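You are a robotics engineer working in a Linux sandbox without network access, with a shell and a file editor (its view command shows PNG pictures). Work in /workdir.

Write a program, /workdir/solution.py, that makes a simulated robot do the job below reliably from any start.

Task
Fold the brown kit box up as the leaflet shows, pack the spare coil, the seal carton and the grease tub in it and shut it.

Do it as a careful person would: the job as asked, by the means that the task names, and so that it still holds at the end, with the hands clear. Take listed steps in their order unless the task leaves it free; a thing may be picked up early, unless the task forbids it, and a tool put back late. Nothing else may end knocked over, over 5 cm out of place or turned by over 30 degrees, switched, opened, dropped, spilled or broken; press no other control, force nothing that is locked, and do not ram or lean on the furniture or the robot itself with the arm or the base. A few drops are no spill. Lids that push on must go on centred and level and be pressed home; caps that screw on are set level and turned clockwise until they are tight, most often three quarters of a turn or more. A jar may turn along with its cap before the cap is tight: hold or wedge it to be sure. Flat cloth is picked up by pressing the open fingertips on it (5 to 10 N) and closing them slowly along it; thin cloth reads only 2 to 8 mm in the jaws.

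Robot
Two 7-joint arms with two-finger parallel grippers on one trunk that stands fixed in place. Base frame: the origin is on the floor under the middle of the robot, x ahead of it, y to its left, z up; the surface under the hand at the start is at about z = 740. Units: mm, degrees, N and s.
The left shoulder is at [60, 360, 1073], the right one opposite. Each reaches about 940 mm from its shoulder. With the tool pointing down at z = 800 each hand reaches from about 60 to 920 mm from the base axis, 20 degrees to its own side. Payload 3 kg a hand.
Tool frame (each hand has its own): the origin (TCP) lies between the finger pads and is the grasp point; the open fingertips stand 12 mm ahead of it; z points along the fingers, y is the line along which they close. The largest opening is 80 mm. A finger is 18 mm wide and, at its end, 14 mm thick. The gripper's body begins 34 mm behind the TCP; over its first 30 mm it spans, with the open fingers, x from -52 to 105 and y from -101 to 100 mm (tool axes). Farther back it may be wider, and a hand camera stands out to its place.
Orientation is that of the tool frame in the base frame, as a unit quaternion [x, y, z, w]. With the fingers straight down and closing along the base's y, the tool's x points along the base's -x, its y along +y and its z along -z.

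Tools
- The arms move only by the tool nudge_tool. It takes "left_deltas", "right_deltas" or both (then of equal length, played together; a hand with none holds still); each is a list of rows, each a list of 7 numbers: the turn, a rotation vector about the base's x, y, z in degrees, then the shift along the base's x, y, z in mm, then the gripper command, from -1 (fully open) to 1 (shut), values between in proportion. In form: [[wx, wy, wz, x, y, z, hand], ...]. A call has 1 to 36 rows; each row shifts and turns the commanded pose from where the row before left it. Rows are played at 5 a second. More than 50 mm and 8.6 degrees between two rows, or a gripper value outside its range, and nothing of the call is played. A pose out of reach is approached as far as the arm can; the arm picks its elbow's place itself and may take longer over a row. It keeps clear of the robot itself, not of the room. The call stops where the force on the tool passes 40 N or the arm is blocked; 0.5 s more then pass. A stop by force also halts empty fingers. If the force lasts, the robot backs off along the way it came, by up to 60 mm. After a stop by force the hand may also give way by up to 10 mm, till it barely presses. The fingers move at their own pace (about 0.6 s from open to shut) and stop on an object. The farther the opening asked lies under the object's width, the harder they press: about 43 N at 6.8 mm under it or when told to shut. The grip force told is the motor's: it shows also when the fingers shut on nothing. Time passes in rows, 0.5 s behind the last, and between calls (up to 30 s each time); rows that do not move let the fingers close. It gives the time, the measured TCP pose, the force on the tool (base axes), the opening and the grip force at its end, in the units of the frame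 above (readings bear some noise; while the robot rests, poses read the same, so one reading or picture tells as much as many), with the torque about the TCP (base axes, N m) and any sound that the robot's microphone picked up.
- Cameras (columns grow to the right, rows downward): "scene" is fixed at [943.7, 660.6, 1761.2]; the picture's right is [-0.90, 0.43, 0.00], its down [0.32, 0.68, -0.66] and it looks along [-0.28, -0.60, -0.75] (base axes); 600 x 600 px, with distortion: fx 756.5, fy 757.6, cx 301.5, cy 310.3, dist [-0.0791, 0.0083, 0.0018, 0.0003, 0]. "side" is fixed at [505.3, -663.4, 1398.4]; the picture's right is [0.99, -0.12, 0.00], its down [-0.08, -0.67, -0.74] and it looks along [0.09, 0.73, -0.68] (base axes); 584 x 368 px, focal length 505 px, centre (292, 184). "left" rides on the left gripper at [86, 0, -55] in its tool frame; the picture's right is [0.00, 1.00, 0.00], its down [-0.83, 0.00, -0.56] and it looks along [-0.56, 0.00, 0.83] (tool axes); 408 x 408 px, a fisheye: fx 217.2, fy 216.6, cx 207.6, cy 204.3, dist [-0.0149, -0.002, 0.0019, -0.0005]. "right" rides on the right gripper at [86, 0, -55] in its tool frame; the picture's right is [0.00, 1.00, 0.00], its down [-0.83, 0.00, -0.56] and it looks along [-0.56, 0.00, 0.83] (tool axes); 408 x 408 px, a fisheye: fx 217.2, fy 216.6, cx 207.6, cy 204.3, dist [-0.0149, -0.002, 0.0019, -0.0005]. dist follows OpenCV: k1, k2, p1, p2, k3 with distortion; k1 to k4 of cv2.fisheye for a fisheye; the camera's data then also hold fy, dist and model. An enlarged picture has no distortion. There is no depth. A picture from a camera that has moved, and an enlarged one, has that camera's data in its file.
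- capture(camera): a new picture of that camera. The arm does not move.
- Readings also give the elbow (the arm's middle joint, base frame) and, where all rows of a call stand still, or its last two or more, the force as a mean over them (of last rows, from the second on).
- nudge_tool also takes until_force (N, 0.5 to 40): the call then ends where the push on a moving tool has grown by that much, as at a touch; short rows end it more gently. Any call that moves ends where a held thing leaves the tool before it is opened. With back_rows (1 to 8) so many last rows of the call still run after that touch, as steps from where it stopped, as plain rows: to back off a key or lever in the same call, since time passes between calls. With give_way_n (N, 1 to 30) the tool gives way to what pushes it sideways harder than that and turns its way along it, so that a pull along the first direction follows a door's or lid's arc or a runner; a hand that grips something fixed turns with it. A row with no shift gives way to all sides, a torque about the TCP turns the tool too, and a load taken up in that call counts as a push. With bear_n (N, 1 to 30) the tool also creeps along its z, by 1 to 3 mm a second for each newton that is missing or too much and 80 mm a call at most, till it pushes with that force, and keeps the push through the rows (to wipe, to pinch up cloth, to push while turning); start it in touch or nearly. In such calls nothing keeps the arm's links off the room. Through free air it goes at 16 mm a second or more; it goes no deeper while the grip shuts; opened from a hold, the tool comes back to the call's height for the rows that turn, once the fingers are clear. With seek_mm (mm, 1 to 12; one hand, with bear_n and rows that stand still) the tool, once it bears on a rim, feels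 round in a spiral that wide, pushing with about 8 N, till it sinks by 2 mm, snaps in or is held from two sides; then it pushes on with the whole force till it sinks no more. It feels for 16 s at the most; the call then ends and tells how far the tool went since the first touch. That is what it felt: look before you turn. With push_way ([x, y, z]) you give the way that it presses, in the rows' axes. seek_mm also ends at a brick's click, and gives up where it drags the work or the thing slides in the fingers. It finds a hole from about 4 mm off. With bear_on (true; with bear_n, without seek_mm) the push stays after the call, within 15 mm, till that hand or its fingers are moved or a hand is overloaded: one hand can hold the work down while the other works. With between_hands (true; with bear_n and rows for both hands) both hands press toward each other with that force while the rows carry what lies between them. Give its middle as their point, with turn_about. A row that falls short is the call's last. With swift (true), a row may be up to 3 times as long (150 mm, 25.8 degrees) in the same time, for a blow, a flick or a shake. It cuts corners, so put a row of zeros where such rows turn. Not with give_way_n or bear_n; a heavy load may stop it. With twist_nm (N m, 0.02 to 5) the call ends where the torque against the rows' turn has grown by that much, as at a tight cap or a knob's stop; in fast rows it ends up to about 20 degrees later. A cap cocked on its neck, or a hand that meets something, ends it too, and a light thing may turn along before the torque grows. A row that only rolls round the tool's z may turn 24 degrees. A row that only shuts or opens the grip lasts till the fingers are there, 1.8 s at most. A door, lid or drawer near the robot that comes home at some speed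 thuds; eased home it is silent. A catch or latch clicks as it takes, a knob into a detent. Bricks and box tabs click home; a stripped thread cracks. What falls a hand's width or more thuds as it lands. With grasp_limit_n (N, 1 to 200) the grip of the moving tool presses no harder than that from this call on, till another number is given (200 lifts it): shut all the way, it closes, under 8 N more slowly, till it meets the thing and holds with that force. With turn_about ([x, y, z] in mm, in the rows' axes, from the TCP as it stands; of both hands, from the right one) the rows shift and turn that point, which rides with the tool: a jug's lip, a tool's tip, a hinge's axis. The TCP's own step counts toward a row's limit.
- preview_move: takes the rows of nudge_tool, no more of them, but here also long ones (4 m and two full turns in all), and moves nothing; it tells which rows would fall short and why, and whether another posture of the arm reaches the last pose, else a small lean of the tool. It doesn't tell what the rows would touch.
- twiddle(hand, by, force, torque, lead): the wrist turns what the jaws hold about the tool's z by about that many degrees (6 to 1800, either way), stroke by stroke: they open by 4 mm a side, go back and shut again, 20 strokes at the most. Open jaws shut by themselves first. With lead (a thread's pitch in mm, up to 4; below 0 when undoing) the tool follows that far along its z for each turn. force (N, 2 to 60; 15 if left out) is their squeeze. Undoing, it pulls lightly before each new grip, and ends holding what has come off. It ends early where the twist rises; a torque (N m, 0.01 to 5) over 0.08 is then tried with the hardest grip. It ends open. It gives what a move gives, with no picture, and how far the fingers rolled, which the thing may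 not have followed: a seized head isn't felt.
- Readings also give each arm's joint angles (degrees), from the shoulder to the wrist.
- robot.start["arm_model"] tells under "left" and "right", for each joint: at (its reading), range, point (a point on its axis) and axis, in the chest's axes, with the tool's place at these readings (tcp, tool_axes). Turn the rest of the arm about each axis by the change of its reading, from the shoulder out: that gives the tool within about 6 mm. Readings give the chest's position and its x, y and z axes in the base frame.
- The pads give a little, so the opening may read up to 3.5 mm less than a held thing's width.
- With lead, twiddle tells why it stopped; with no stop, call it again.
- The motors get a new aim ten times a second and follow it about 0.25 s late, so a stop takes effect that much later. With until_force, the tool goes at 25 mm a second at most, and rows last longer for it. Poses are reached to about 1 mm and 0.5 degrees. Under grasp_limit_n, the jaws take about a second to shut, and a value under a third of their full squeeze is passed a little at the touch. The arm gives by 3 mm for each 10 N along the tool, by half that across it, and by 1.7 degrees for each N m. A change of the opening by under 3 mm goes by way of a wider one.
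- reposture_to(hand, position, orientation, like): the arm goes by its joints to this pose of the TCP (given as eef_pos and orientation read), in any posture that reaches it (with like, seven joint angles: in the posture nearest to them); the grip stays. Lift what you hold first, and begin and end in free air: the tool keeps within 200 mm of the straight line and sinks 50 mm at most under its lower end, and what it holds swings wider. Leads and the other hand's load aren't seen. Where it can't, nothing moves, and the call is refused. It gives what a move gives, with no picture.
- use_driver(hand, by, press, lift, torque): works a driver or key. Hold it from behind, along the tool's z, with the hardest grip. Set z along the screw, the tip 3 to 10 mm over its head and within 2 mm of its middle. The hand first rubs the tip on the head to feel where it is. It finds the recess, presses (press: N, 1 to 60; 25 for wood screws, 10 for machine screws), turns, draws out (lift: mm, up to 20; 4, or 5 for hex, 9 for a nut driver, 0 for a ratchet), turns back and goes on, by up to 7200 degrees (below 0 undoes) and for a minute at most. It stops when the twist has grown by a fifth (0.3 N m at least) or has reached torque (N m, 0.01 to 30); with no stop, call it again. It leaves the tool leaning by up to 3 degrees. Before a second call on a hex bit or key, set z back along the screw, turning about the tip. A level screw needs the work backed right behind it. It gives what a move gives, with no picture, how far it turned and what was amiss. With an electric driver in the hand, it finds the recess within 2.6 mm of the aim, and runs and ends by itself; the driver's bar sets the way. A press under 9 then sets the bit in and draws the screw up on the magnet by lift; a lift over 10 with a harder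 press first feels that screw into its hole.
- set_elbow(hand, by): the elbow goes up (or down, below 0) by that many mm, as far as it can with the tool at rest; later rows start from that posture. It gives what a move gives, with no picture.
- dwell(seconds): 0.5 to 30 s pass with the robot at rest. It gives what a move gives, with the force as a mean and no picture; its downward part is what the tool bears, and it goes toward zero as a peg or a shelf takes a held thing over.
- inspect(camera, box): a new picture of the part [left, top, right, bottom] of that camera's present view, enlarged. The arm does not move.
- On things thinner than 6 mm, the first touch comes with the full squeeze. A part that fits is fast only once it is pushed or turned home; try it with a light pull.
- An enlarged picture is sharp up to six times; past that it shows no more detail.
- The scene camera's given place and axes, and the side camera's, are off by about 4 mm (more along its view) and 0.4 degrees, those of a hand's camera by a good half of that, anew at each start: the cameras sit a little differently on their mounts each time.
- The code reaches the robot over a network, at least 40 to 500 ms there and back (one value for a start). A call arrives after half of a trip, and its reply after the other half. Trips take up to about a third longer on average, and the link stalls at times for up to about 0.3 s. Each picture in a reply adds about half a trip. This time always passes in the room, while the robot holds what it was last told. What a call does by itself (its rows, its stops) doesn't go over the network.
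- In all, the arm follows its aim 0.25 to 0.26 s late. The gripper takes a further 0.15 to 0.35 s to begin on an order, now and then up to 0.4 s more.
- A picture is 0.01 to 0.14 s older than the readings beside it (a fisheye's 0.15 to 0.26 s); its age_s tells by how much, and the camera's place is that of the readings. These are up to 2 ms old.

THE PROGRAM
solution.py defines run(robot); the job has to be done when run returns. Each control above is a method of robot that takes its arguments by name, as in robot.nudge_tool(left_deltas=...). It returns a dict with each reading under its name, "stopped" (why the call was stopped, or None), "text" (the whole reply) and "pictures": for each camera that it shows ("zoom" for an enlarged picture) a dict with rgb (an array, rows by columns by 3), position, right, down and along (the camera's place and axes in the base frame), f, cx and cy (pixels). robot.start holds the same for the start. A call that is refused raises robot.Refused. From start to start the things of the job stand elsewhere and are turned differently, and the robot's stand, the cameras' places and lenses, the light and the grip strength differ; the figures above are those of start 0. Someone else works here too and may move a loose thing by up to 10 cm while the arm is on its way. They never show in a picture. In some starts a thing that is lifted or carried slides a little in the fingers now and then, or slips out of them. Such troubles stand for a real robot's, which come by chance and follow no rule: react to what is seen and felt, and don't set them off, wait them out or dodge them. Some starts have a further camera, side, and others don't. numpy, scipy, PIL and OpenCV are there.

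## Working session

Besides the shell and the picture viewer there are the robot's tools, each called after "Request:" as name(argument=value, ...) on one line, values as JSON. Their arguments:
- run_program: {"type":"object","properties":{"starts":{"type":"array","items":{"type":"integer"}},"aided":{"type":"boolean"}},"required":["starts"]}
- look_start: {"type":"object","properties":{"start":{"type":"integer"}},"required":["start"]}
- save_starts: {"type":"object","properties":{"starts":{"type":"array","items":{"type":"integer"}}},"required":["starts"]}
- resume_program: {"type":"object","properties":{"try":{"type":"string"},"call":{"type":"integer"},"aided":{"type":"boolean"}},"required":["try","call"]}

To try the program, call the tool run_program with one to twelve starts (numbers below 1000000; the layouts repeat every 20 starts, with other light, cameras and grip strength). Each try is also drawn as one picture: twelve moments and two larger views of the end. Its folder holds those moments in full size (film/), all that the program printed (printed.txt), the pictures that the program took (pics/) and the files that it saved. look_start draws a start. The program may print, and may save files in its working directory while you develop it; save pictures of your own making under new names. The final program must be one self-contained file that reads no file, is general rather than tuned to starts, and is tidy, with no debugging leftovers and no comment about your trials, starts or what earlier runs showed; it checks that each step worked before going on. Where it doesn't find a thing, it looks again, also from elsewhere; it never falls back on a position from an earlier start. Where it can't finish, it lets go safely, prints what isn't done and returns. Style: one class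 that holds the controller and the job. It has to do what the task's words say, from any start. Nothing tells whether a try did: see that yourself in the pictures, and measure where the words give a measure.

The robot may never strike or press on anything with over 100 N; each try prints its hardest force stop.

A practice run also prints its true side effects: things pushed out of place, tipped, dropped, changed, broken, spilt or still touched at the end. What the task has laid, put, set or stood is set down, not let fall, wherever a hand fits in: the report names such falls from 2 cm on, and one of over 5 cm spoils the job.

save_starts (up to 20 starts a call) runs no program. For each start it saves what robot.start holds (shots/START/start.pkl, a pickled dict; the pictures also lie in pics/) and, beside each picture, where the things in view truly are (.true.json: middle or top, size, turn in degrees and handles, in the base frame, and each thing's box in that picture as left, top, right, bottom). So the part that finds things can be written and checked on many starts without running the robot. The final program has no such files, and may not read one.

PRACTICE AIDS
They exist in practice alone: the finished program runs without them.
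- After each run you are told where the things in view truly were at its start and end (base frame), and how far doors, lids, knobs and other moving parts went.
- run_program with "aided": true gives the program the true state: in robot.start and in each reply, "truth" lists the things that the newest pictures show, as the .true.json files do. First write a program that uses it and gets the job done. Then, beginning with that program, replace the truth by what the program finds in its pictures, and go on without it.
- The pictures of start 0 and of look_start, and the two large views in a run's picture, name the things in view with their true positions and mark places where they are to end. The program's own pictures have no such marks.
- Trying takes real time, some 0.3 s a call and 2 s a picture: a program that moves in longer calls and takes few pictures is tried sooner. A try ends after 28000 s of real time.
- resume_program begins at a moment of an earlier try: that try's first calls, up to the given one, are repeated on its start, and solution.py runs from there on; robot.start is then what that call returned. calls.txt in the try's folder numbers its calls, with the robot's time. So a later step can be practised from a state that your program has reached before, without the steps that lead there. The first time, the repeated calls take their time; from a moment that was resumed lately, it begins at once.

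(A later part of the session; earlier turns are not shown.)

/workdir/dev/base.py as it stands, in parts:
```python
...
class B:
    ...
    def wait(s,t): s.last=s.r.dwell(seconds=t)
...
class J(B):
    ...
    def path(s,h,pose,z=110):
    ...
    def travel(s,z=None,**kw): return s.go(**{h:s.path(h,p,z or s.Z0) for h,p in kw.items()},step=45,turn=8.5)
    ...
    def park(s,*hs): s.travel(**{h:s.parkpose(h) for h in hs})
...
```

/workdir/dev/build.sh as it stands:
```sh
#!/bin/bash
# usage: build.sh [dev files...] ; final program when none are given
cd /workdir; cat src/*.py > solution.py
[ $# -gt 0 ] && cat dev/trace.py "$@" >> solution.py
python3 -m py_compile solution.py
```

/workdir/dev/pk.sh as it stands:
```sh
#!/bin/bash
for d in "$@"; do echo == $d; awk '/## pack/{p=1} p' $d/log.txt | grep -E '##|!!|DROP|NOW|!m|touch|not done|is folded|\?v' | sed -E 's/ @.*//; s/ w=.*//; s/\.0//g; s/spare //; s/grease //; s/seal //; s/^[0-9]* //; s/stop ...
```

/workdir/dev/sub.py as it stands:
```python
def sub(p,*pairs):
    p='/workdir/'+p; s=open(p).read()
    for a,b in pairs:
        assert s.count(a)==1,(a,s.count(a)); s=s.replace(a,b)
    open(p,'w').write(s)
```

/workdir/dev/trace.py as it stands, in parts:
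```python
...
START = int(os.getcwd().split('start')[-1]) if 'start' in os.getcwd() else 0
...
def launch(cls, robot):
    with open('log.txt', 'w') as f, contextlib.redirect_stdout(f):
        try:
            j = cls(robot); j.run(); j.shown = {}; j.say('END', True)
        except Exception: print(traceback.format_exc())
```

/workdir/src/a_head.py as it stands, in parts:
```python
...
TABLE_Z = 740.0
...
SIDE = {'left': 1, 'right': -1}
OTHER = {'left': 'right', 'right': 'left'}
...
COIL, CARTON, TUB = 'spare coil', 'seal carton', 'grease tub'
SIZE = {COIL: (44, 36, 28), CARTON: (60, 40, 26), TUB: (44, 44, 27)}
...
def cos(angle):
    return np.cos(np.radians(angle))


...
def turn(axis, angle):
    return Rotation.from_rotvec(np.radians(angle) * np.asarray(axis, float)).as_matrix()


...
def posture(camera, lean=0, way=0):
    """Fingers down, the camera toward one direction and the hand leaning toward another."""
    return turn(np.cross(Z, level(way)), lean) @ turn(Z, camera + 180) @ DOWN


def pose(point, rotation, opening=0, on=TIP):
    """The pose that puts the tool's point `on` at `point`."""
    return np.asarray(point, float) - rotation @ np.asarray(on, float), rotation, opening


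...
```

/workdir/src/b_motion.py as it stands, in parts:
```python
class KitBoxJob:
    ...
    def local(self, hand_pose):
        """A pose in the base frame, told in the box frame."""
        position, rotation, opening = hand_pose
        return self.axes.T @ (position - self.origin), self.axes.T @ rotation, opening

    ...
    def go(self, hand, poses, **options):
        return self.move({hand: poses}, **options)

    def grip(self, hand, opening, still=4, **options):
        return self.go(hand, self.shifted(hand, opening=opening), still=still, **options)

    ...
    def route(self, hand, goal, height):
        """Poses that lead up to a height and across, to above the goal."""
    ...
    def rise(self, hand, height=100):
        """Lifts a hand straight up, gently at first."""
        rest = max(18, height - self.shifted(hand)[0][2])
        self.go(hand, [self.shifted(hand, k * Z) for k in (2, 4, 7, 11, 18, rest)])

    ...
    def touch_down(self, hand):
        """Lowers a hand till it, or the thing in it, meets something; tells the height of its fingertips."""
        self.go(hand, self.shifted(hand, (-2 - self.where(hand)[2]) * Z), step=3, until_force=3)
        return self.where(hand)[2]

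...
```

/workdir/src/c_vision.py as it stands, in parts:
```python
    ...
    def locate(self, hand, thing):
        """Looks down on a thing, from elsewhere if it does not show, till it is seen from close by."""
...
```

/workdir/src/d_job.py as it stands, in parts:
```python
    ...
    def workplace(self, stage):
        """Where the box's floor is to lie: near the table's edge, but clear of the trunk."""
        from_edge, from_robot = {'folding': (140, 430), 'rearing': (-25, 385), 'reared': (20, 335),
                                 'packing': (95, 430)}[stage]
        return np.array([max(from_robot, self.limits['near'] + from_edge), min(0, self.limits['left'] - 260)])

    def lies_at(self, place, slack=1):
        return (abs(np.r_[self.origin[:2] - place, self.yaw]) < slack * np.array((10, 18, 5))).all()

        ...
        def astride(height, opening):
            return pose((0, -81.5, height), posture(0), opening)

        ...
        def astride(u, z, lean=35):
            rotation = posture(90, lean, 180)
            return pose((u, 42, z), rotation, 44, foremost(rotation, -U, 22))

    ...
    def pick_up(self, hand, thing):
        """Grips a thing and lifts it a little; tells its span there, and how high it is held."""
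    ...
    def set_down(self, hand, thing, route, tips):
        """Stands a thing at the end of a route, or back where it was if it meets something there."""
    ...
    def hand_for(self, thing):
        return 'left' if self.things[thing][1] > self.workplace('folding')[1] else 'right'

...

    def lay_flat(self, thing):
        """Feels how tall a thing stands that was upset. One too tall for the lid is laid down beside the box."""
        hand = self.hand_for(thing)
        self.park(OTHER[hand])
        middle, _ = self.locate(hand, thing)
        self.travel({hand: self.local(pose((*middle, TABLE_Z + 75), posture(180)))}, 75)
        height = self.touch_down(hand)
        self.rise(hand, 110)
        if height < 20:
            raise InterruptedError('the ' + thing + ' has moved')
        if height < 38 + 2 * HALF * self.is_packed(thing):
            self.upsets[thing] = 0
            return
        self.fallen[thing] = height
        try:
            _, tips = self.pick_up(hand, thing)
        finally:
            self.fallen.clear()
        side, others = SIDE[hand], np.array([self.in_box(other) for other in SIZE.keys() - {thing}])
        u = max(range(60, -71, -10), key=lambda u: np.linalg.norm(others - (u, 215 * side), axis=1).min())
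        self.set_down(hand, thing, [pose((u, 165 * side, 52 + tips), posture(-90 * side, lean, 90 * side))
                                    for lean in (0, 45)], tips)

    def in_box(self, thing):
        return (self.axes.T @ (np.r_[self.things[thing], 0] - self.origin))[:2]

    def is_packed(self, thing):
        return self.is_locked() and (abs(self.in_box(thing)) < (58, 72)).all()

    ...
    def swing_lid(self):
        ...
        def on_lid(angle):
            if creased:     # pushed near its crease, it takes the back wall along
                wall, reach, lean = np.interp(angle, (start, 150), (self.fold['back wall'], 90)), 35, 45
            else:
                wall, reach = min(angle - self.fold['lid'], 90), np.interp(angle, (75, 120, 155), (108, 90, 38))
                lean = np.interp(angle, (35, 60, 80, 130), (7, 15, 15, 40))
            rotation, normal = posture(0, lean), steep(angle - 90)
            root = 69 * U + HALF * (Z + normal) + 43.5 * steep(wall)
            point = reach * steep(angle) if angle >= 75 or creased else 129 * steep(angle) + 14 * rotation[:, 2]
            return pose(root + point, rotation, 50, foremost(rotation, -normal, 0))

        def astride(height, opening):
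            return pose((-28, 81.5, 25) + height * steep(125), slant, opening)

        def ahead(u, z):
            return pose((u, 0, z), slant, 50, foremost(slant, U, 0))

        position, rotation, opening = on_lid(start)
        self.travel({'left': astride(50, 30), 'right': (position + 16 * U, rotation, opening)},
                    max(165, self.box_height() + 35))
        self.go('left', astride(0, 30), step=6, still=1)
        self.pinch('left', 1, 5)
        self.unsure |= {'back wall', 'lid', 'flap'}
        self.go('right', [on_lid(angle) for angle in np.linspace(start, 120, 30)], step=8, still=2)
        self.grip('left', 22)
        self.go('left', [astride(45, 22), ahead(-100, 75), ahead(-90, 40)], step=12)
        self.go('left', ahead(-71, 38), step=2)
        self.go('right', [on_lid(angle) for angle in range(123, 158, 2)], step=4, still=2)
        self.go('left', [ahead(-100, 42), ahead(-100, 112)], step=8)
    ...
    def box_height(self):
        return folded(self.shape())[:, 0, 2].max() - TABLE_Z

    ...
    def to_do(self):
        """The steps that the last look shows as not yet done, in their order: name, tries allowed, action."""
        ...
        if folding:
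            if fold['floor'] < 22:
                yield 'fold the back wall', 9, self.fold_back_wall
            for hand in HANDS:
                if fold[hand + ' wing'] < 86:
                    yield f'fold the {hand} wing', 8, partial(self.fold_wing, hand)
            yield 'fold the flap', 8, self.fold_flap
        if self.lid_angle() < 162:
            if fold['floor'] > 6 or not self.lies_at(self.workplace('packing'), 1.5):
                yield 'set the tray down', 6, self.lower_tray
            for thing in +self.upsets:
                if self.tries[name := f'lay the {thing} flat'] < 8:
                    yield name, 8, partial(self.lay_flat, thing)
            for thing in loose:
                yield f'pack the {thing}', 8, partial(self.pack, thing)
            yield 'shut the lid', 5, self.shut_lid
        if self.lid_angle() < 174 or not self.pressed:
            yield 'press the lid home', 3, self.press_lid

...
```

View /workdir/runs/071_start1041/film.png

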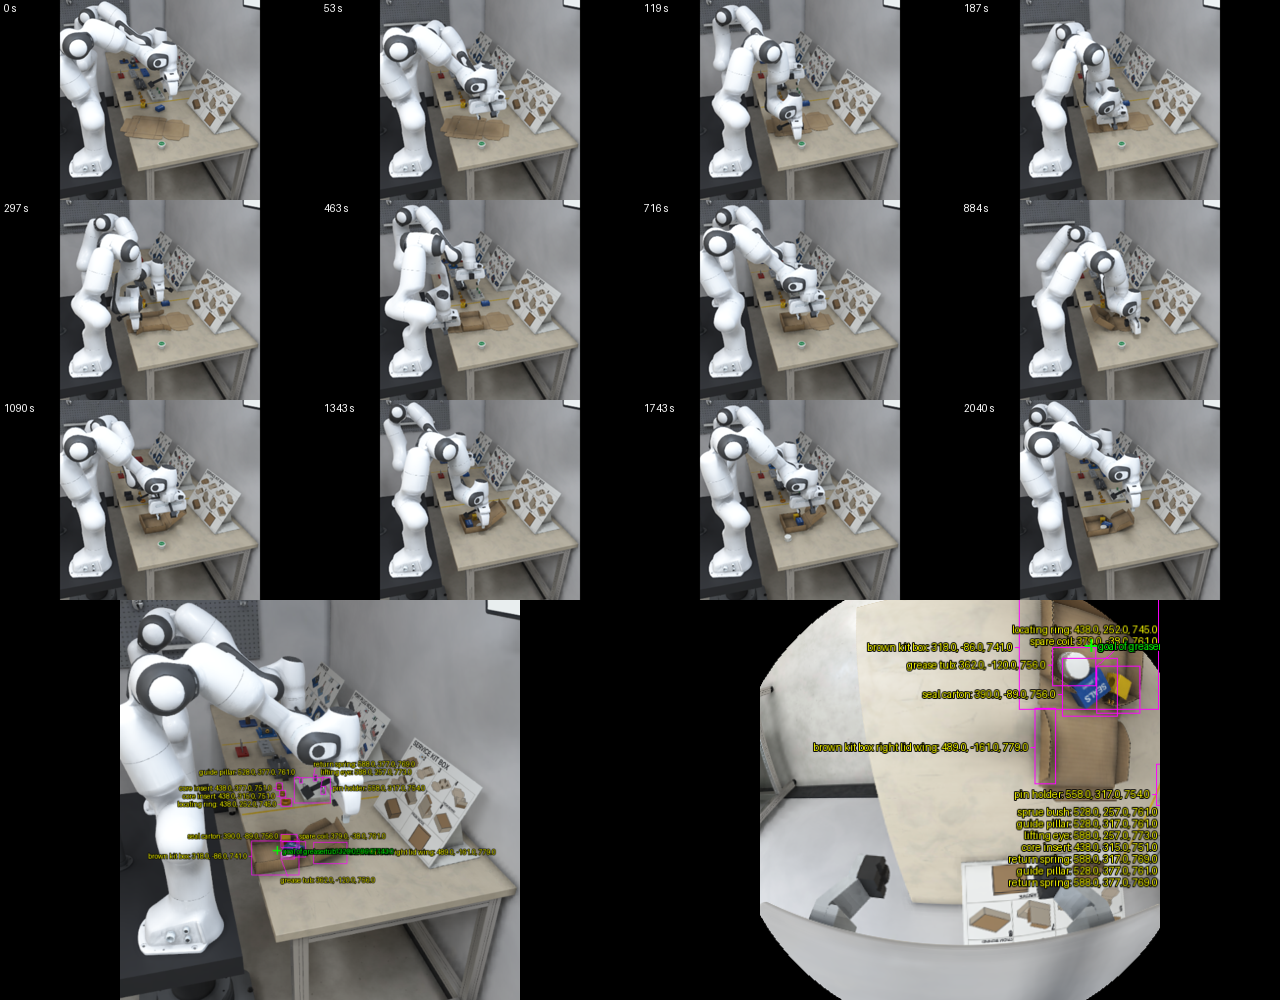

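```bash
cd /workdir; python3 - <<'E'
import sys,re; sys.path.insert(0,'dev')
from sub import sub
s=open('src/d_job.py').read()
a=s.index('    def lay_flat(self'); b=s.index('    def in_box(self')
s=s[:a]+'''    def is_near_wall(self, thing, yaw):
        """Whether a thing in the box lies where the lid's wings or its flap are to go."""
        u, v = self.in_box(thing)
        along, across = abs(turn(Z, (yaw - self.yaw) * (thing != TUB))[:2, :2]) @ SIZE[thing][:2] / 2
        return abs(v) + across > 69 or u - along < -52

    def set_right(self, thing):
        """Feels how tall a thing stands that was upset. If it would bar the lid, it is laid beside the box."""
        hand = self.hand_for(thing)
        self.park(OTHER[hand])
        middle, yaw = self.locate(hand, thing)
        self.travel({hand: self.local(pose((*middle, TABLE_Z + 75), posture(180)))}, 75)
        height = self.touch_down(hand)
        self.rise(hand, 110)
        if height < 20:
            raise InterruptedError('the ' + thing + ' has moved')
        tall = height > (34 if self.is_packed(thing) else 38)
        if not (tall or self.is_packed(thing) and self.is_near_wall(thing, yaw)):
            self.upsets[thing] = 0
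            return
        self.fallen = {thing: height} if tall else {}
        try:
            _, tips = self.pick_up(hand, thing)
        finally:
            self.fallen.clear()
        side, others = SIDE[hand], np.array([self.in_box(other) for other in SIZE.keys() - {thing}])
        u = max(range(60, -71, -10), key=lambda u: np.linalg.norm(others - (u, 215 * side), axis=1).min())
        self.set_down(hand, thing, [pose((u, 165 * side, 52 + tips), posture(-90 * side, lean, 90 * side))
                                    for lean in (0, 45 * tall)], tips)

'''+s[b:]
open('src/d_job.py','w').write(s)
sub('src/d_job.py',
('''                if self.tries[name := f'lay the {thing} flat'] < 8:
                    yield name, 8, partial(self.lay_flat, thing)
''','''                if self.tries[name := f'set the {thing} right'] < 10:
                    yield name, 10, partial(self.set_right, thing)
'''),
('''            if fold['floor'] > 6 or not self.lies_at(self.workplace('packing'), 1.5):
                yield 'set the tray down', 6, self.lower_tray
''','''            slack = 1.5 if len(loose) == len(SIZE) else 4      # what is packed may be in the fingers' way
            if fold['floor'] > 6 or not self.lies_at(self.workplace('packing'), slack):
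                yield 'set the tray down', 6, self.lower_tray
'''),
('''                wall, reach, lean = np.interp(angle, (start, 150), (self.fold['back wall'], 90)), 35, 45
''','''                wall, reach = np.interp(angle, (start, 150), (self.fold['back wall'], 90)), 35
                lean = np.interp(angle, (80, 120), (32, 45))
'''),
('''        self.travel({'left': astride(50, 30), 'right': (position + 16 * U, rotation, opening)},
                    max(165, self.box_height() + 35))
''','''        behind = position + 16 * U, rotation, opening
        if creased:     # the hand's body has to pass the lid's top edge
            behind = pose((170 + 129 * cos(min(start, 90)), 0, 75), posture(0), opening)
        self.travel({'left': astride(50, 30), 'right': behind}, max(165, self.box_height() + 35))
'''))
E
cat > dev/e9.py <<'E'
class T9(Trace):
    most_fails = 40; aborted = False
    drops = Counter(); rng = np.random.default_rng(START)
    def tr(s, thing):
        t = s.T.get(thing); return t and ((s.axes.T @ (np.array(t['centre']) - s.origin)).round().tolist(), round(t['yaw']), round(t['tilt']))
    def carry(s, hand, thing, route, height=0):
        if len(route) == 3 and not height and s.drops[thing] < (thing != list(SIZE)[START % 3]):
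            s.drops[thing] += 1
            super().carry(hand, thing, route[:2])
            p, R, _ = route[2]; p = p.copy(); p[1] = np.sign(route[1][0][1]) * s.rng.uniform(45, 80)
            super().carry(hand, thing, [(p, R, 0)])
            s.grip(hand, 80); s.carrier = None; print('DROP', thing, p.round())
            raise InterruptedError('injected')
        super().carry(hand, thing, route, height)
    def swing_lid(s):
        super().swing_lid()
        if not s.aborted:
            s.aborted = True; s.wait(1 + 4 * (START % 4)); raise InterruptedError('injected')
    def attempt(s, action):
        name = next(s.to_do())[0]; super().attempt(action)
        for thing in SIZE:
            if thing in name: print('   NOW', thing, s.tr(thing), s.in_box(thing).round(), s.upsets[thing])
def run(robot): launch(T9, robot)
E
dev/build.sh dev/e9.py && echo ok
```

```text
ok
```

Request:
run_program(starts=[518,1053,1041,1042,1043,1046], aided=true)

```text
start 518: the program ran to its end; ended at 2136 s after 1486 calls; force stops 0; side effects: spare coil was let fall 5 cm into its place; picture: runs/072_start518/film.png
truly, at the start (base frame, mm): brown kit box middle [707.0, -101.0, 741.0], turned 87.0 degrees; spare coil middle [563.0, 164.0, 754.0], turned -12.0 degrees; brown kit box inside top [705.0, -101.0, 743.0], turned 87.0 degrees; seal carton middle [679.0, 138.0, 753.0], turned 109.0 degrees; grease tub middle [618.0, -287.0, 754.0], turned 105.0 degrees; brown kit box left lid wing middle [524.0, -186.0, 741.0], turned to 0.0 degrees (shut 90.0, open 0.0); sprue bush middle [678.0, 307.0, 761.0], turned -90.0 degrees; lifting eye middle [738.0, 307.0, 773.0], turned -90.0 degrees; brown kit box left back ear middle [613.0, -199.0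, 741.0], turned to 0.0 degrees (shut 90.0, open 0.0); locating ring middle [588.0, 302.0, 745.0], turned 90.0 degrees; brown kit box lid flap middle [450.0, -89.0, 741.0], turned to 0.0 degrees (shut 90.0, open 0.0); brown kit box lid middle [531.0, -93.0, 741.0], turned to 0.0 degrees (shut 90.0, open 0.0); guide pillar middle [678.0, 367.0, 761.0], turned -90.0 degrees; return spring middle [738.0, 367.0, 769.0], turned -90.0 degrees; core insert middle [588.0, 365.0, 751.0], turned -90.0 degrees; pin holder middle [708.0, 367.0, 754.0], turned -90.0 degrees
truly, at the end (base frame, mm): brown kit box middle [468.0, -18.0, 741.0], turned -90.0 degrees; spare coil middle [511.0, 18.0, 757.0], turned -90.0 degrees; brown kit box inside top [469.0, -18.0, 743.0], turned -90.0 degrees; seal carton middle [441.0, -17.0, 756.0], turned 89.0 degrees; grease tub middle [503.0, -50.0, 756.0], turned 21.0 degrees; brown kit box left lid wing middle [473.0, 58.0, 767.0], turned to 90.6 degrees (shut 90.0, open 0.0); brown kit box right lid wing middle [472.0, -94.0, 767.0], turned to 95.6 degrees (shut 90.0, open 0.0); brown kit box left side middle [468.0, 63.0, 763.0], turned to 89.7 degrees (shut 90.0, open 0.0); brown kit box right side middle [467.0, -100.0, 763.0], turned to 89.3 degrees (shut 90.0, open 0.0); brown kit box right back ear middle [533.0, -76.0, 763.0], turned to 89.5 degrees (shut 90.0, open 0.0); brown kit box left back ear middle [534.0, 38.0, 763.0], turned to 89.3 degrees (shut 90.0, open 0.0); brown kit box lid middle [475.0, -18.0, 783.0], turned to 94.1 degrees (shut 90.0, open 0.0); brown kit box left front ear middle [402.0, 36.0, 763.0], turned to 89.5 degrees (shut 90.0, open 0.0); brown kit box right front ear middle [401.0, -73.0, 763.0],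 turned to 89.5 degrees (shut 90.0, open 0.0); brown kit box back wall middle [538.0, -19.0, 763.0], turned to 87.2 degrees (shut 90.0, open 0.0); locating ring middle [588.0, 302.0, 745.0], turned 90.0 degrees
truly, parts that move: brown kit box left lid wing turns from 90 (shut) to 0 (open) degrees: 0 at the start, -0.1 to 160.8 on the way, 90.6 at the end; brown kit box left back ear turns from 90 (shut) to 0 (open) degrees: 0 at the start, -58.9 to 151.2 on the way, 89.3 at the end; brown kit box lid flap turns from 90 (shut) to 0 (open) degrees: 0 at the start, 0 to 104.4 on the way, 85.4 at the end; brown kit box lid turns from 90 (shut) to 0 (open) degrees: 0 at the start, -0.5 to 94.1 on the way, 94.1 at the end; brown kit box back wall turns from 90 (shut) to 0 (open) degrees: -0 at the start, -2.6 to 90.6 on the way, 87.2 at the end; brown kit box right lid wing turns from 90 (shut) to 0 (open) degrees: 0 at the start, -0.1 to 163.5 on the way, 95.6 at the end; brown kit box left side turns from 90 (shut) to 0 (open) degrees: 0 at the start, 0 to 154.6 on the way, 89.7 at the end; brown kit box right back ear turns from 90 (shut) to 0 (open) degrees: 0 at the start, -54.6 to 153.1 on the way, 89.5 at the end

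start 1053: the program ran to its end; ended at 1911 s after 1446 calls; force stops 0; side effects: seal carton was let fall 3 cm into its place; grease tub was let fall 5 cm into its place; picture: runs/072_start1053/film.png
truly, at the start (base frame, mm): brown kit box middle [588.0, -136.0, 741.0], turned -88.0 degrees; spare coil middle [616.0, 134.0, 754.0], turned 9.0 degrees; brown kit box inside top [590.0, -136.0, 743.0], turned -88.0 degrees; seal carton middle [493.0, 162.0, 753.0], turned 170.0 degrees; grease tub middle [653.0, -320.0, 754.0], turned -125.0 degrees; sprue bush middle [678.0, 257.0, 761.0], turned -90.0 degrees; brown kit box right front ear middle [499.0, -242.0, 741.0], turned to -0.0 degrees (shut 90.0, open 0.0); lifting eye middle [738.0, 257.0, 773.0], turned -90.0 degrees; locating ring middle [588.0, 252.0, 745.0], turned 90.0 degrees; brown kit box wall top middle [473.0, -140.0, 741.0], turned to -0.0 degrees (shut 90.0, open 0.0); brown kit box front wall middle [498.0, -139.0, 741.0], turned to -0.0 degrees (shut 90.0, open 0.0); brown kit box inner wall middle [448.0, -141.0, 741.0], turned to 0.0 degrees (shut 90.0, open 0.0); guide pillar middle [678.0, 317.0, 761.0], turned -90.0 degrees; core insert middle [588.0, 315.0, 751.0], turned -90.0 degrees; brown kit box right side middle [592.0, -239.0, 741.0], turned to 0.0 degrees (shut 90.0, open 0.0); return spring middle [738.0, 317.0, 769.0], turned -90.0 degrees
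truly, at the end (base frame, mm): brown kit box middle [473.0, -64.0, 741.0], turned -90.0 degrees; spare coil middle [512.0, -28.0, 757.0], turned -91.0 degrees; brown kit box inside top [474.0, -64.0, 743.0], turned -90.0 degrees; seal carton middle [445.0, -47.0, 756.0], turned -72.0 degrees; grease tub middle [506.0, -93.0, 756.0], turned -79.0 degrees; brown kit box left lid wing middle [477.0, 12.0, 767.0], turned to 93.7 degrees (shut 90.0, open 0.0); brown kit box right lid wing middle [477.0, -139.0, 767.0], turned to 95.8 degrees (shut 90.0, open 0.0); brown kit box left side middle [473.0, 18.0, 763.0], turned to 89.7 degrees (shut 90.0, open 0.0); brown kit box right side middle [473.0, -145.0, 763.0], turned to 89.4 degrees (shut 90.0, open 0.0); brown kit box left back ear middle [539.0, -6.0, 763.0], turned to 89.3 degrees (shut 90.0, open 0.0); brown kit box right back ear middle [539.0, -121.0, 763.0], turned to 89.3 degrees (shut 90.0, open 0.0); brown kit box lid middle [480.0, -64.0, 783.0], turned to 93.8 degrees (shut 90.0, open 0.0); brown kit box left front ear middle [407.0, -9.0, 763.0], turned to 89.5 degrees (shut 90.0, open 0.0); brown kit box right front ear middle [407.0, -118.0, 763.0], turned to 89.5 degrees (shut 90.0, open 0.0); brown kit box back wall middle [543.0, -64.0, 763.0], turned to 87.1 degrees (shut 90.0, open 0.0); locating ring middle [588.0, 252.0, 745.0], turned 90.0 degrees
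truly, parts that move: brown kit box right front ear turns from 90 (shut) to 0 (open) degrees: -0 at the start, -61.2 to 150.7 on the way, 89.5 at the end; brown kit box wall top turns from 90 (shut) to 0 (open) degrees: -0 at the start, -0.6 to 97.9 on the way, 84.8 at the end; brown kit box front wall turns from 90 (shut) to 0 (open) degrees: -0 at the start, -0.2 to 90.6 on the way, 89.3 at the end; brown kit box inner wall turns from 90 (shut) to 0 (open) degrees: 0 at the start, -1.2 to 109.3 on the way, 94.2 at the end; brown kit box right side turns from 90 (shut) to 0 (open) degrees: 0 at the start, 0 to 155.3 on the way, 89.4 at the end; brown kit box left front ear turns from 90 (shut) to 0 (open) degrees: -0 at the start, -59.7 to 150.4 on the way, 89.5 at the end; brown kit box right back ear turns from 90 (shut) to 0 (open) degrees: 0 at the start, -61.1 to 151.4 on the way, 89.3 at the end; brown kit box left back ear turns from 90 (shut) to 0 (open) degrees: 0 at the start, -59.7 to 150.4 on the way, 89.3 at the end

start 1041: the program ran to its end; ended at 1437 s after 1133 calls; force stops 0; side effects: grease tub was let fall 4 cm into its place; picture: runs/072_start1041/film.png
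truly, at the start (base frame, mm): brown kit box middle [390.0, -89.0, 741.0], turned -114.0 degrees; spare coil middle [427.0, 167.0, 754.0], turned -111.0 degrees; brown kit box inside top [391.0, -90.0, 743.0], turned -114.0 degrees; seal carton middle [531.0, 97.0, 753.0], turned -155.0 degrees; grease tub middle [425.0, -312.0, 754.0], turned 148.0 degrees; lifting eye middle [588.0, 257.0, 773.0], turned -90.0 degrees; sprue bush middle [528.0, 257.0, 761.0], turned -90.0 degrees; brown kit box right lid wing middle [514.0, -248.0, 741.0], turned to 0.0 degrees (shut 90.0, open 0.0); brown kit box right back ear middle [429.0, -220.0, 741.0], turned to 0.0 degrees (shut 90.0, open 0.0); brown kit box left back ear middle [514.0, -32.0, 741.0], turned to 0.0 degrees (shut 90.0, open 0.0); brown kit box left side middle [432.0, 5.0, 741.0], turned to 0.0 degrees (shut 90.0, open 0.0); brown kit box lid middle [550.0, -162.0, 741.0], turned to -0.0 degrees (shut 90.0, open 0.0); brown kit box back wall middle [472.0, -126.0, 741.0], turned to -0.0 degrees (shut 90.0, open 0.0); locating ring middle [438.0, 252.0, 745.0], turned 90.0 degrees; brown kit box right side middle [347.0, -183.0, 741.0], turned to 0.0 degrees (shut 90.0, open 0.0); return spring middle [588.0, 317.0, 769.0], turned -90.0 degrees
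truly, at the end (base frame, mm): brown kit box middle [402.0, -60.0, 741.0], turned -90.0 degrees; spare coil middle [444.0, -24.0, 757.0], turned -89.0 degrees; brown kit box inside top [403.0, -60.0, 743.0], turned -90.0 degrees; seal carton middle [384.0, -48.0, 756.0], turned -71.0 degrees; grease tub middle [424.0, -98.0, 756.0], turned 149.0 degrees; brown kit box right lid wing middle [406.0, -136.0, 767.0], turned to 94.3 degrees (shut 90.0, open 0.0); brown kit box right side middle [401.0, -142.0, 763.0], turned to 89.3 degrees (shut 90.0, open 0.0); brown kit box right back ear middle [467.0, -118.0, 763.0], turned to 89.4 degrees (shut 90.0, open 0.0); sprue bush middle [528.0, 257.0, 761.0], turned -90.0 degrees; brown kit box lid middle [409.0, -60.0, 783.0], turned to 93.7 degrees (shut 90.0, open 0.0); guide pillar middle [528.0, 317.0, 761.0], turned -90.0 degrees; brown kit box right front ear middle [336.0, -115.0, 763.0], turned to 89.5 degrees (shut 90.0, open 0.0); lifting eye middle [588.0, 257.0, 773.0], turned -90.0 degrees; brown kit box back wall middle [472.0, -61.0, 763.0], turned to 87.1 degrees (shut 90.0, open 0.0); core insert middle [438.0, 315.0, 751.0], turned -90.0 degrees; return spring middle [588.0, 317.0, 769.0], turned -90.0 degrees
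truly, parts that move: brown kit box right lid wing turns from 90 (shut) to 0 (open) degrees: 0 at the start, 0 to 162 on the way, 94.3 at the end; brown kit box right back ear turns from 90 (shut) to 0 (open) degrees: 0 at the start, -66 to 154.9 on the way, 89.4 at the end; brown kit box left back ear turns from 90 (shut) to 0 (open) degrees: 0 at the start, -61.9 to 153.8 on the way, 89.3 at the end; brown kit box left side turns from 90 (shut) to 0 (open) degrees: 0 at the start, 0 to 155.5 on the way, 89.9 at the end; brown kit box lid turns from 90 (shut) to 0 (open) degrees: -0 at the start, -0.3 to 93.7 on the way, 93.7 at the end; brown kit box back wall turns from 90 (shut) to 0 (open) degrees: -0 at the start, -3.3 to 90.6 on the way, 87.1 at the end; brown kit box right side turns from 90 (shut) to 0 (open) degrees: 0 at the start, 0 to 156.7 on the way, 89.3 at the end; brown kit box lid flap turns from 90 (shut) to 0 (open) degrees: 0 at the start, 0 to 102.9 on the way, 85.8 at the end

start 1042: the program ran to its end; ended at 1702 s after 1179 calls; force stops 0; side effects: spare coil was let fall 5 cm into its place; grease tub was let fall 4 cm into its place; picture: runs/072_start1042/film.png
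truly, at the start (base frame, mm): brown kit box middle [473.0, -91.0, 741.0], turned -87.0 degrees; spare coil middle [474.0, 64.0, 754.0], turned 155.0 degrees; brown kit box inside top [475.0, -91.0, 743.0], turned -87.0 degrees; seal carton middle [621.0, 98.0, 753.0], turned 0.0 degrees; grease tub middle [370.0, -325.0, 754.0], turned 88.0 degrees; brown kit box right side middle [478.0, -194.0, 741.0], turned to 0.0 degrees (shut 90.0, open 0.0); brown kit box right back ear middle [568.0, -189.0, 741.0], turned to 0.0 degrees (shut 90.0, open 0.0); brown kit box right front ear middle [385.0, -199.0, 741.0], turned to -0.0 degrees (shut 90.0, open 0.0); brown kit box right lid wing middle [656.0, -175.0, 741.0], turned to 0.0 degrees (shut 90.0, open 0.0); brown kit box left lid wing middle [647.0, 11.0, 741.0], turned to 0.0 degrees (shut 90.0, open 0.0); lifting eye middle [588.0, 307.0, 773.0], turned -90.0 degrees; brown kit box back wall middle [564.0, -87.0, 741.0], turned to -0.0 degrees (shut 90.0, open 0.0); brown kit box left back ear middle [558.0, 16.0, 741.0], turned to 0.0 degrees (shut 90.0, open 0.0); leaflet middle [852.0, -97.0, 873.0], turned -84.0 degrees; brown kit box front wall middle [382.0, -96.0, 741.0], turned to -0.0 degrees (shut 90.0, open 0.0); brown kit box wall top middle [357.0, -97.0, 741.0], turned to -0.0 degrees (shut 90.0, open 0.0)
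truly, at the end (base frame, mm): brown kit box middle [382.0, -4.0, 741.0], turned -91.0 degrees; spare coil middle [415.0, 28.0, 757.0], turned 89.0 degrees; brown kit box inside top [383.0, -4.0, 743.0], turned -91.0 degrees; seal carton middle [348.0, -1.0, 756.0], turned -100.0 degrees; grease tub middle [391.0, -19.0, 756.0], turned 88.0 degrees; sprue bush middle [528.0, 307.0, 761.0], turned -90.0 degrees; lifting eye middle [588.0, 307.0, 773.0], turned -90.0 degrees; locating ring middle [438.0, 302.0, 745.0], turned 90.0 degrees; guide pillar middle [528.0, 367.0, 761.0], turned -90.0 degrees; core insert middle [438.0, 365.0, 751.0], turned -90.0 degrees; return spring middle [588.0, 367.0, 769.0], turned -90.0 degrees; pin holder middle [558.0, 367.0, 754.0], turned -90.0 degrees; guide pillar middle [528.0, 427.0, 761.0], turned -90.0 degrees; spacer block middle [343.0, 357.0, 757.0], turned -90.0 degrees; core insert middle [438.0, 427.0, 751.0], turned -90.0 degrees; return spring middle [588.0, 427.0, 769.0], turned -90.0 degrees
truly, parts that move: brown kit box right side turns from 90 (shut) to 0 (open) degrees: 0 at the start, 0 to 155.3 on the way, 89.7 at the end; brown kit box right back ear turns from 90 (shut) to 0 (open) degrees: 0 at the start, -61.2 to 151.2 on the way, 89.3 at the end; brown kit box right front ear turns from 90 (shut) to 0 (open) degrees: -0 at the start, -61.2 to 147.6 on the way, 89.5 at the end; brown kit box right lid wing turns from 90 (shut) to 0 (open) degrees: 0 at the start, -0.1 to 162.5 on the way, 95.1 at the end; brown kit box left lid wing turns from 90 (shut) to 0 (open) degrees: 0 at the start, -0.1 to 160.6 on the way, 92.1 at the end; brown kit box back wall turns from 90 (shut) to 0 (open) degrees: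 -0 at the start, -3.1 to 90.6 on the way, 86.2 at the end; brown kit box left back ear turns from 90 (shut) to 0 (open) degrees: 0 at the start, -58.3 to 154 on the way, 89.3 at the end; brown kit box front wall turns from 90 (shut) to 0 (open) degrees: -0 at the start, -0.1 to 90.6 on the way, 89.3 at the end

start 1043: the program ran to its end; ended at 1733 s after 1124 calls; force stops 0; side effects: none; picture: runs/072_start1043/film.png
truly, at the start (base frame, mm): brown kit box middle [412.0, -26.0, 741.0], turned -23.0 degrees; spare coil middle [663.0, 336.0, 754.0], turned 160.0 degrees; brown kit box inside top [413.0, -24.0, 743.0], turned -23.0 degrees; seal carton middle [359.0, 291.0, 753.0], turned 37.0 degrees; grease tub middle [562.0, -177.0, 754.0], turned 168.0 degrees; sprue bush middle [528.0, 407.0, 761.0], turned -90.0 degrees; lifting eye middle [588.0, 407.0, 773.0], turned -90.0 degrees; guide pillar middle [528.0, 467.0, 761.0], turned -90.0 degrees; return spring middle [588.0, 467.0, 769.0], turned -90.0 degrees; locating ring middle [438.0, 402.0, 745.0], turned 90.0 degrees; pin holder middle [558.0, 467.0, 754.0], turned -90.0 degrees; core insert middle [438.0, 465.0, 751.0], turned -90.0 degrees; brown kit box lid flap middle [511.0, 212.0, 741.0], turned to 0.0 degrees (shut 90.0, open 0.0); brown kit box right front ear middle [471.0, -151.0, 741.0], turned to -0.0 degrees (shut 90.0, open 0.0); guide pillar middle [528.0, 527.0, 761.0], turned -90.0 degrees; return spring middle [588.0, 527.0, 769.0], turned -90.0 degrees
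truly, at the end (base frame, mm): brown kit box middle [423.0, 194.0, 741.0], turned 2.0 degrees; spare coil middle [393.0, 230.0, 757.0], turned -175.0 degrees; brown kit box inside top [423.0, 195.0, 743.0], turned 2.0 degrees; seal carton middle [379.0, 172.0, 756.0], turned -175.0 degrees; grease tub middle [568.0, -214.0, 754.0], turned 79.0 degrees; brown kit box right lid wing middle [493.0, 353.0, 810.0], turned to 95.1 degrees (shut 90.0, open 0.0); brown kit box lid flap middle [416.0, 413.0, 843.0], turned to 55.2 degrees (shut 90.0, open 0.0); brown kit box lid middle [417.0, 356.0, 795.0], turned to -1.7 degrees (shut 90.0, open 0.0); brown kit box right back ear middle [478.0, 263.0, 763.0], turned to 85.3 degrees (shut 90.0, open 0.0); brown kit box left lid wing middle [342.0, 348.0, 810.0], turned to 93.6 degrees (shut 90.0, open 0.0); brown kit box right side middle [504.0, 196.0, 763.0], turned to 90.2 degrees (shut 90.0, open 0.0); brown kit box back wall middle [420.0, 281.0, 753.0], turned to 30.8 degrees (shut 90.0, open 0.0); brown kit box left back ear middle [364.0, 259.0, 763.0], turned to 86.2 degrees (shut 90.0, open 0.0); brown kit box wall top middle [425.0, 128.0, 785.0], turned to 84.2 degrees (shut 90.0, open 0.0); sprue bush middle [528.0, 407.0, 761.0], turned -90.0 degrees; lifting eye middle [588.0, 407.0, 773.0], turned -90.0 degrees
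truly, parts that move: brown kit box lid flap turns from 90 (shut) to 0 (open) degrees: 0 at the start, 0 to 100.1 on the way, 55.2 at the end; brown kit box right front ear turns from 90 (shut) to 0 (open) degrees: -0 at the start, -60.8 to 151.5 on the way, 89.5 at the end; brown kit box lid turns from 90 (shut) to 0 (open) degrees: 0 at the start, -2.3 to 0.8 on the way, -1.7 at the end; brown kit box left lid wing turns from 90 (shut) to 0 (open) degrees: 0 at the start, -0.1 to 162.8 on the way, 93.6 at the end; brown kit box right lid wing turns from 90 (shut) to 0 (open) degrees: 0 at the start, 0 to 161.1 on the way, 95.1 at the end; brown kit box inner wall turns from 90 (shut) to 0 (open) degrees: 0 at the start, -1.5 to 109 on the way, 94.8 at the end; brown kit box wall top turns from 90 (shut) to 0 (open) degrees: -0 at the start, -0.4 to 98 on the way, 84.2 at the end; brown kit box front wall turns from 90 (shut) to 0 (open) degrees: -0 at the start, -0.1 to 90.6 on the way, 89.3 at the end

start 1046: the program ran to its end; ended at 2011 s after 1124 calls; force stops 1, the hardest at 40 N; side effects: kit box on the floor; kit coil on the floor; picture: runs/072_start1046/film.png
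truly, at the start (base frame, mm): brown kit box middle [501.0, -19.0, 741.0], turned -81.0 degrees; spare coil middle [555.0, 274.0, 754.0], turned -129.0 degrees; brown kit box inside top [503.0, -19.0, 743.0], turned -81.0 degrees; seal carton middle [448.0, 188.0, 753.0], turned 98.0 degrees; grease tub middle [731.0, -208.0, 754.0], turned 0.0 degrees; brown kit box right side middle [516.0, -121.0, 741.0], turned to 0.0 degrees (shut 90.0, open 0.0); sprue bush middle [628.0, 357.0, 761.0], turned -90.0 degrees; lifting eye middle [688.0, 357.0, 773.0], turned -90.0 degrees; brown kit box right front ear middle [425.0, -135.0, 741.0], turned to -0.0 degrees (shut 90.0, open 0.0); brown kit box right back ear middle [605.0, -107.0, 741.0], turned to 0.0 degrees (shut 90.0, open 0.0); locating ring middle [538.0, 352.0, 745.0], turned 90.0 degrees; brown kit box left back ear middle [575.0, 96.0, 741.0], turned to 0.0 degrees (shut 90.0, open 0.0); brown kit box left lid wing middle [664.0, 100.0, 741.0], turned to 0.0 degrees (shut 90.0, open 0.0); guide pillar middle [628.0, 417.0, 761.0], turned -90.0 degrees; return spring middle [688.0, 417.0, 769.0], turned -90.0 degrees; pin holder middle [658.0, 417.0, 754.0], turned -90.0 degrees
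truly, at the end (base frame, mm): brown kit box middle [396.0, 95.0, 1.0], turned -98.0 degrees; spare coil middle [227.0, 312.0, 14.0], turned -86.0 degrees; brown kit box inside top [397.0, 95.0, 3.0], turned -98.0 degrees; seal carton middle [365.0, 115.0, 16.0], turned 80.0 degrees; grease tub middle [458.0, -50.0, 754.0], turned -9.0 degrees; locating ring middle [538.0, 352.0, 745.0], turned 90.0 degrees; spacer block middle [443.0, 407.0, 757.0], turned -90.0 degrees; sprue bush middle [628.0, 357.0, 761.0], turned -90.0 degrees; core insert middle [538.0, 415.0, 751.0], turned -90.0 degrees; guide pillar middle [628.0, 417.0, 761.0], turned -90.0 degrees; spacer block middle [443.0, 477.0, 757.0], turned -90.0 degrees; lifting eye middle [688.0, 357.0, 773.0], turned -90.0 degrees; core insert middle [538.0, 477.0, 751.0], turned -90.0 degrees; pin holder middle [658.0, 417.0, 754.0], turned -90.0 degrees; return spring middle [688.0, 417.0, 769.0], turned -90.0 degrees; guide pillar middle [628.0, 477.0, 761.0], turned -90.0 degrees
truly, parts that move: brown kit box right side turns from 90 (shut) to 0 (open) degrees: 0 at the start, 0 to 156.2 on the way, 89.8 at the end; brown kit box right front ear turns from 90 (shut) to 0 (open) degrees: -0 at the start, -62.4 to 147.4 on the way, 89.5 at the end; brown kit box right back ear turns from 90 (shut) to 0 (open) degrees: 0 at the start, -64.2 to 155.7 on the way, 89.5 at the end; brown kit box left back ear turns from 90 (shut) to 0 (open) degrees: 0 at the start, -59.7 to 151.7 on the way, 87.3 at the end; brown kit box left lid wing turns from 90 (shut) to 0 (open) degrees: 0 at the start, 0 to 161.4 on the way, 91.6 at the end; brown kit box left side turns from 90 (shut) to 0 (open) degrees: 0 at the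 start, 0 to 154.8 on the way, 89.8 at the end; brown kit box left front ear turns from 90 (shut) to 0 (open) degrees: -0 at the start, -59.8 to 144.4 on the way, 89.5 at the end; brown kit box front wall turns from 90 (shut) to 0 (open) degrees: -0 at the start, -0.1 to 90.6 on the way, 89.3 at the end
```

```bash
cd /workdir; W=330 N=9 dev/pk.sh runs/072_start{1043,1046}; W=170 N=20 dev/pk.sh runs/072_start{518,1042}
```

```text
== runs/072_start1043
## pack coil;DROP coil [32. 51. 72.];!! injected; NOW coil ([26, 50, 17], -90, 0) [20. 39.] 1
## set coil right;!! touch 31.1 0.2;!! gap coil [ -9. 180. 36. 64. 8.];!! touch 32.9 0;touch 4.8 36.2; NOW coil ([60, 170, 14], 0, 0) [ 63. 174.] 1
## set coil right AGAIN;!! touch 28.2 0.3; NOW coil ([59, 170, 14], 0, 0) [ 62. 170.] 0
## pack coil AGAIN;touch 10.8 35.9; NOW coil ([27, 35, 17], 91, 0) [32. 29.] 0
## pack carton;DROP carton [-24. 49. 72.];!! injected; NOW carton ([-24, 48, 16], 90, 0) [-26. 32.] 1
## set carton right;!! touch 29.1 0.1;!! gap carton [-4. 90. 40. 54. 8.];!! touch 31 0.1;!! gap carton [ -5. 180. 60. 74. 8.];touch 6.4 61.8;?v v52 n2 0.62 d189,-5,-2 fl=39/0 bw=12/38 f=77/58; NOW carton ([212, -55, 16], -180, 0) [213. -57.] 1
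## set tray down AGAIN;!! fingers do not hold what they should;?v v53 n2 0.15 d184,2,0 fl=39/0 bw=12/42 f=77/58;?v v54 n2 0.60 d180,-3,-1 fl=46/0 bw=15/42 f=76/58 rw=107/95
## set tray down AGAIN;!! fingers do not hold what they should;?v v55 n2 0.25 d180,-3,-1 fl=46/0 bw=15/32 f=76/55 rw=107/95;?v v56 n2 0.64 d182,-3,-1 fl=40/0 bw=16/32 f=73/55 rs=102/90 rw=109/95
## set tray down AGAIN;!! fingers do not hold what they should;?v v57 n2 0.15 d182,-3,-1 fl=40/0 bw=16/31 f=73/53 rs=102/90 rw=109/95;?v v58 n2 0.64 d184,-3,-1 fl=37/0 bw=17/31 f=71/53 rs=103/90 rw=110/95

== runs/072_start1046
## pack coil;DROP coil [32. 48. 81.];!! injected; NOW coil ([37, 49, 17], -91, 0) [32. 38.] 1
## set coil right;!! touch 30.9 0; NOW coil ([38, 49, 17], -91, 0) [31. 38.] 0
## pack carton;DROP carton [-24. 73. 72.];!! injected; NOW carton ([-22, 53, 33], -161, 90) [-35. 20.] 1
## set carton right;!! touch 63.2 0;!! gap carton [-8. 90. 60. 74. 38.];!! touch 64.9 0;!! gap carton [ -8. 265. 60. 74. 38.];!! a finger lands on carton; NOW carton ([-24, 56, 33], -159, 90) [-37. 22.] 2
## set carton right AGAIN;!! touch 63.3 0.1;!! gap carton [-10. 174. 40. 68. 38.];!! touch 64.9 0.1;!! gap carton [ -8. 171. 40. 68. 38.];!! touch 90.6 27.7;!! touch 38.8 27.6; NOW carton ([-17, 67, 33], -165, 90) [-25. 26.] 2
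## set carton right AGAIN;!! touch 62.9 0;!! gap carton [ -5. 261. 60. 74. 38.];!! touch 65 0.1;!! fingers do not hold what they should; NOW carton ([-18, 24, 16], 82, 180) [-19. 17.] 3
## set carton right AGAIN;!! touch 29.1 0; NOW carton ([-18, 24, 16], 82, 180) [-19. 17.] 0
## pack tub;touch_down:408 | bw=32 fl=11 l=1 | d-140,121,-26 ;touch 8.4 43;?v v65 n2 00 d-54,100,1;?v v66 n2 00 d-54,100,1;?v v67 n4 00 d-54,100,1;?v v68 n6 00 d-54,100,1;The job is not done. Could not pack tub, nor do what follows it: the box, or a thing that goes into it, is not to be found.;

== runs/072_start518
## pack coil;DROP coil [32. 53. 72.];!! injected; NOW coil ([25, 54, 17], 90, 0) [31. 39.] 1
## set coil right;!! touch 31.2 0;!! gap coil [ -9. 180. 36. 64. 8.];!! touch 33 0;touch 3.8 35.9; NOW coil ([-70, 158, 14], -179, 0) [-71. 163.] 1
## set coil right AGAIN;!! touch 28.2 0; NOW coil ([-71, 157, 14], -179, 0) [-71. 163.] 0
## pack coil AGAIN;touch 10 36.2; NOW coil ([36, 35, 17], -90, 0) [33. 30.] 0
## pack carton;DROP carton [-24. 77. 72.];!! injected; NOW carton ([-25, 58, 33], -168, 90) [-36. 24.] 1
## set carton right;!! touch 63.2 0.1;!! gap carton [-8. 90. 60. 74. 38.];!! touch 64.9 0;!! touch 86.7 39.8;!! touch 46.5 39.8; NOW carton ([47, -13, 33], -104, 90) [ 45
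## set tray down AGAIN
## set carton right AGAIN;!! touch 63.3 0;!! touch 33 39.1; NOW carton ([-71, -179, 13], 90, 180) [ -71. -179.] 1
## set carton right AGAIN;!! touch 26.1 0; NOW carton ([-70, -179, 13], 90, 180) [ -70. -177.] 0
## pack carton AGAIN;touch 10.5 58.9; NOW carton ([-24, 0, 16], 90, 180) [-27. -3.] 0
## pack tub;touch 10.5 43.6; NOW tub ([32, -31, 16], 21, 0) [ 32. -27.] 0
## shut lid;!! injected
## shut lid AGAIN;The box is folded, packed and shut.;

== runs/072_start1042
## pack coil;DROP coil [32. 58. 72.];!! injected; NOW coil ([39, 57, 17], -90, 0) [33. 42.] 1
## set coil right;!! touch 31.3 0;!! gap coil [-10. 180. 36. 64. 8.];!! touch 33 0;touch 5.5 35.9; NOW coil ([-71, 170, 14], 1, 0) [-70. 168.] 1
## set coil right AGAIN;!! touch 28.5 0.4; NOW coil ([-71, 170, 14], 1, 0) [-71. 166.] 0
## pack coil AGAIN;touch 9.9 35.9; NOW coil ([29, 34, 17], 91, 0) [34. 30.] 0
## pack carton;touch 10.9 59; NOW carton ([-25, 1, 16], -89, 0) [-27. 0.] 0
## pack tub;DROP tub [ 32. -58. 72.];!! injected; NOW tub ([32, -58, 16], 88, 0) [ 33. -51.] 1
## set tub right;!! touch 30 0;!! gap tub [ -8. 225. 44. 72. 17.];!! touch 32 0.1;!! gap tub [ -5. 225. 44. 72. 8.];!! a finger lands on tub; NOW tub ([8, -15, 16], 89, 0
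## set tub right AGAIN;!! touch 30.2 0; NOW tub ([9, -15, 16], 89, 0) [ 8. -11.] 0
## shut lid;!! injected
## shut lid AGAIN
## press lid home
## press lid home AGAIN
## press lid home AGAIN;The job is not done. Could not press lid home, nor do what follows it: 3 tries have failed.;
```

```bash
cd /workdir; grep -A9 -m1 '## set the seal carton' runs/072_start1043/log.txt | cut -c1-170; grep -A5 '## pack the grease' runs/072_start1046/log.txt | cut -c1-170;  grep -A9 -m1 '## set the seal carton' runs/072_start518/log.txt | cut -c1-170
```

```text
1432 ## set the seal carton right @433,5,0 sw0,-1 | | d-2,0,-0 
1438    v48 seal carton False (array([411. ,  54.2]), 90) ([409.0, 53.0, 756.0], 90.0, 0)
!! touch 29.1 0.1
1451    v49 seal carton False (array([411. ,  53.5]), 270) ([409.0, 53.0, 756.0], 90.0, 0)
!! gap seal carton [-4. 90. 40. 54.  8.]
!! touch 31.0 0.1
1472    v50 seal carton False (array([457.5,  38.5]), 90) ([456.0, 37.0, 756.0], 88.0, 0)
!! gap seal carton [ -5. 180.  60.  74.   8.]
1474    v51 seal carton False (array([459.8,  38.5]), 90) ([456.0, 37.0, 756.0], 88.0, 0)
touch 6.4 61.8
1927 ## pack the grease tub @433,-13,-9 sw0,-1 | | d-0,-0,0 
1935    v63 grease tub False (array([ 731.2, -208.2]), 270) ([731.0, -208.0, 754.0], 0.0, 0)
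1938    v64 grease tub False (array([ 732. , -208.3]), 45) ([731.0, -208.0, 754.0], 0.0, 0)
1953 carry:1141 | bw=51 | d-116,71,-32 
1957 carry:1141 | bw=60 l=4 | d-124,105,-25 
1962 touch_down:408 | bw=32 fl=11 l=1 | d-140,121,-26 
1675 ## set the seal carton right @500,-4,-0 sw1,0 | | d-0,0,0 
1682    v63 seal carton False (array([489. ,  65.7]), 6) ([475.0, 54.0, 773.0], -168.0, 90)
1686    v64 seal carton False (array([472.,  45.]), 180) ([475.0, 54.0, 773.0], -168.0, 90)
!! touch 63.2 0.1
1699    v65 seal carton False (array([475. ,  55.5]), 180) ([475.0, 54.0, 773.0], -168.0, 90)
!! gap seal carton [-8. 90. 60. 74. 38.]
!! touch 64.9 0.0
1717    v66 seal carton False (array([501.2,  37.5]), 180) ([500.0, 41.0, 781.0], 151.0, 109)
1718    v67 seal carton False (array([499.5,  36.6]), 342) ([500.0, 41.0, 781.0], 151.0, 109)
!! touch 86.7 39.8
```

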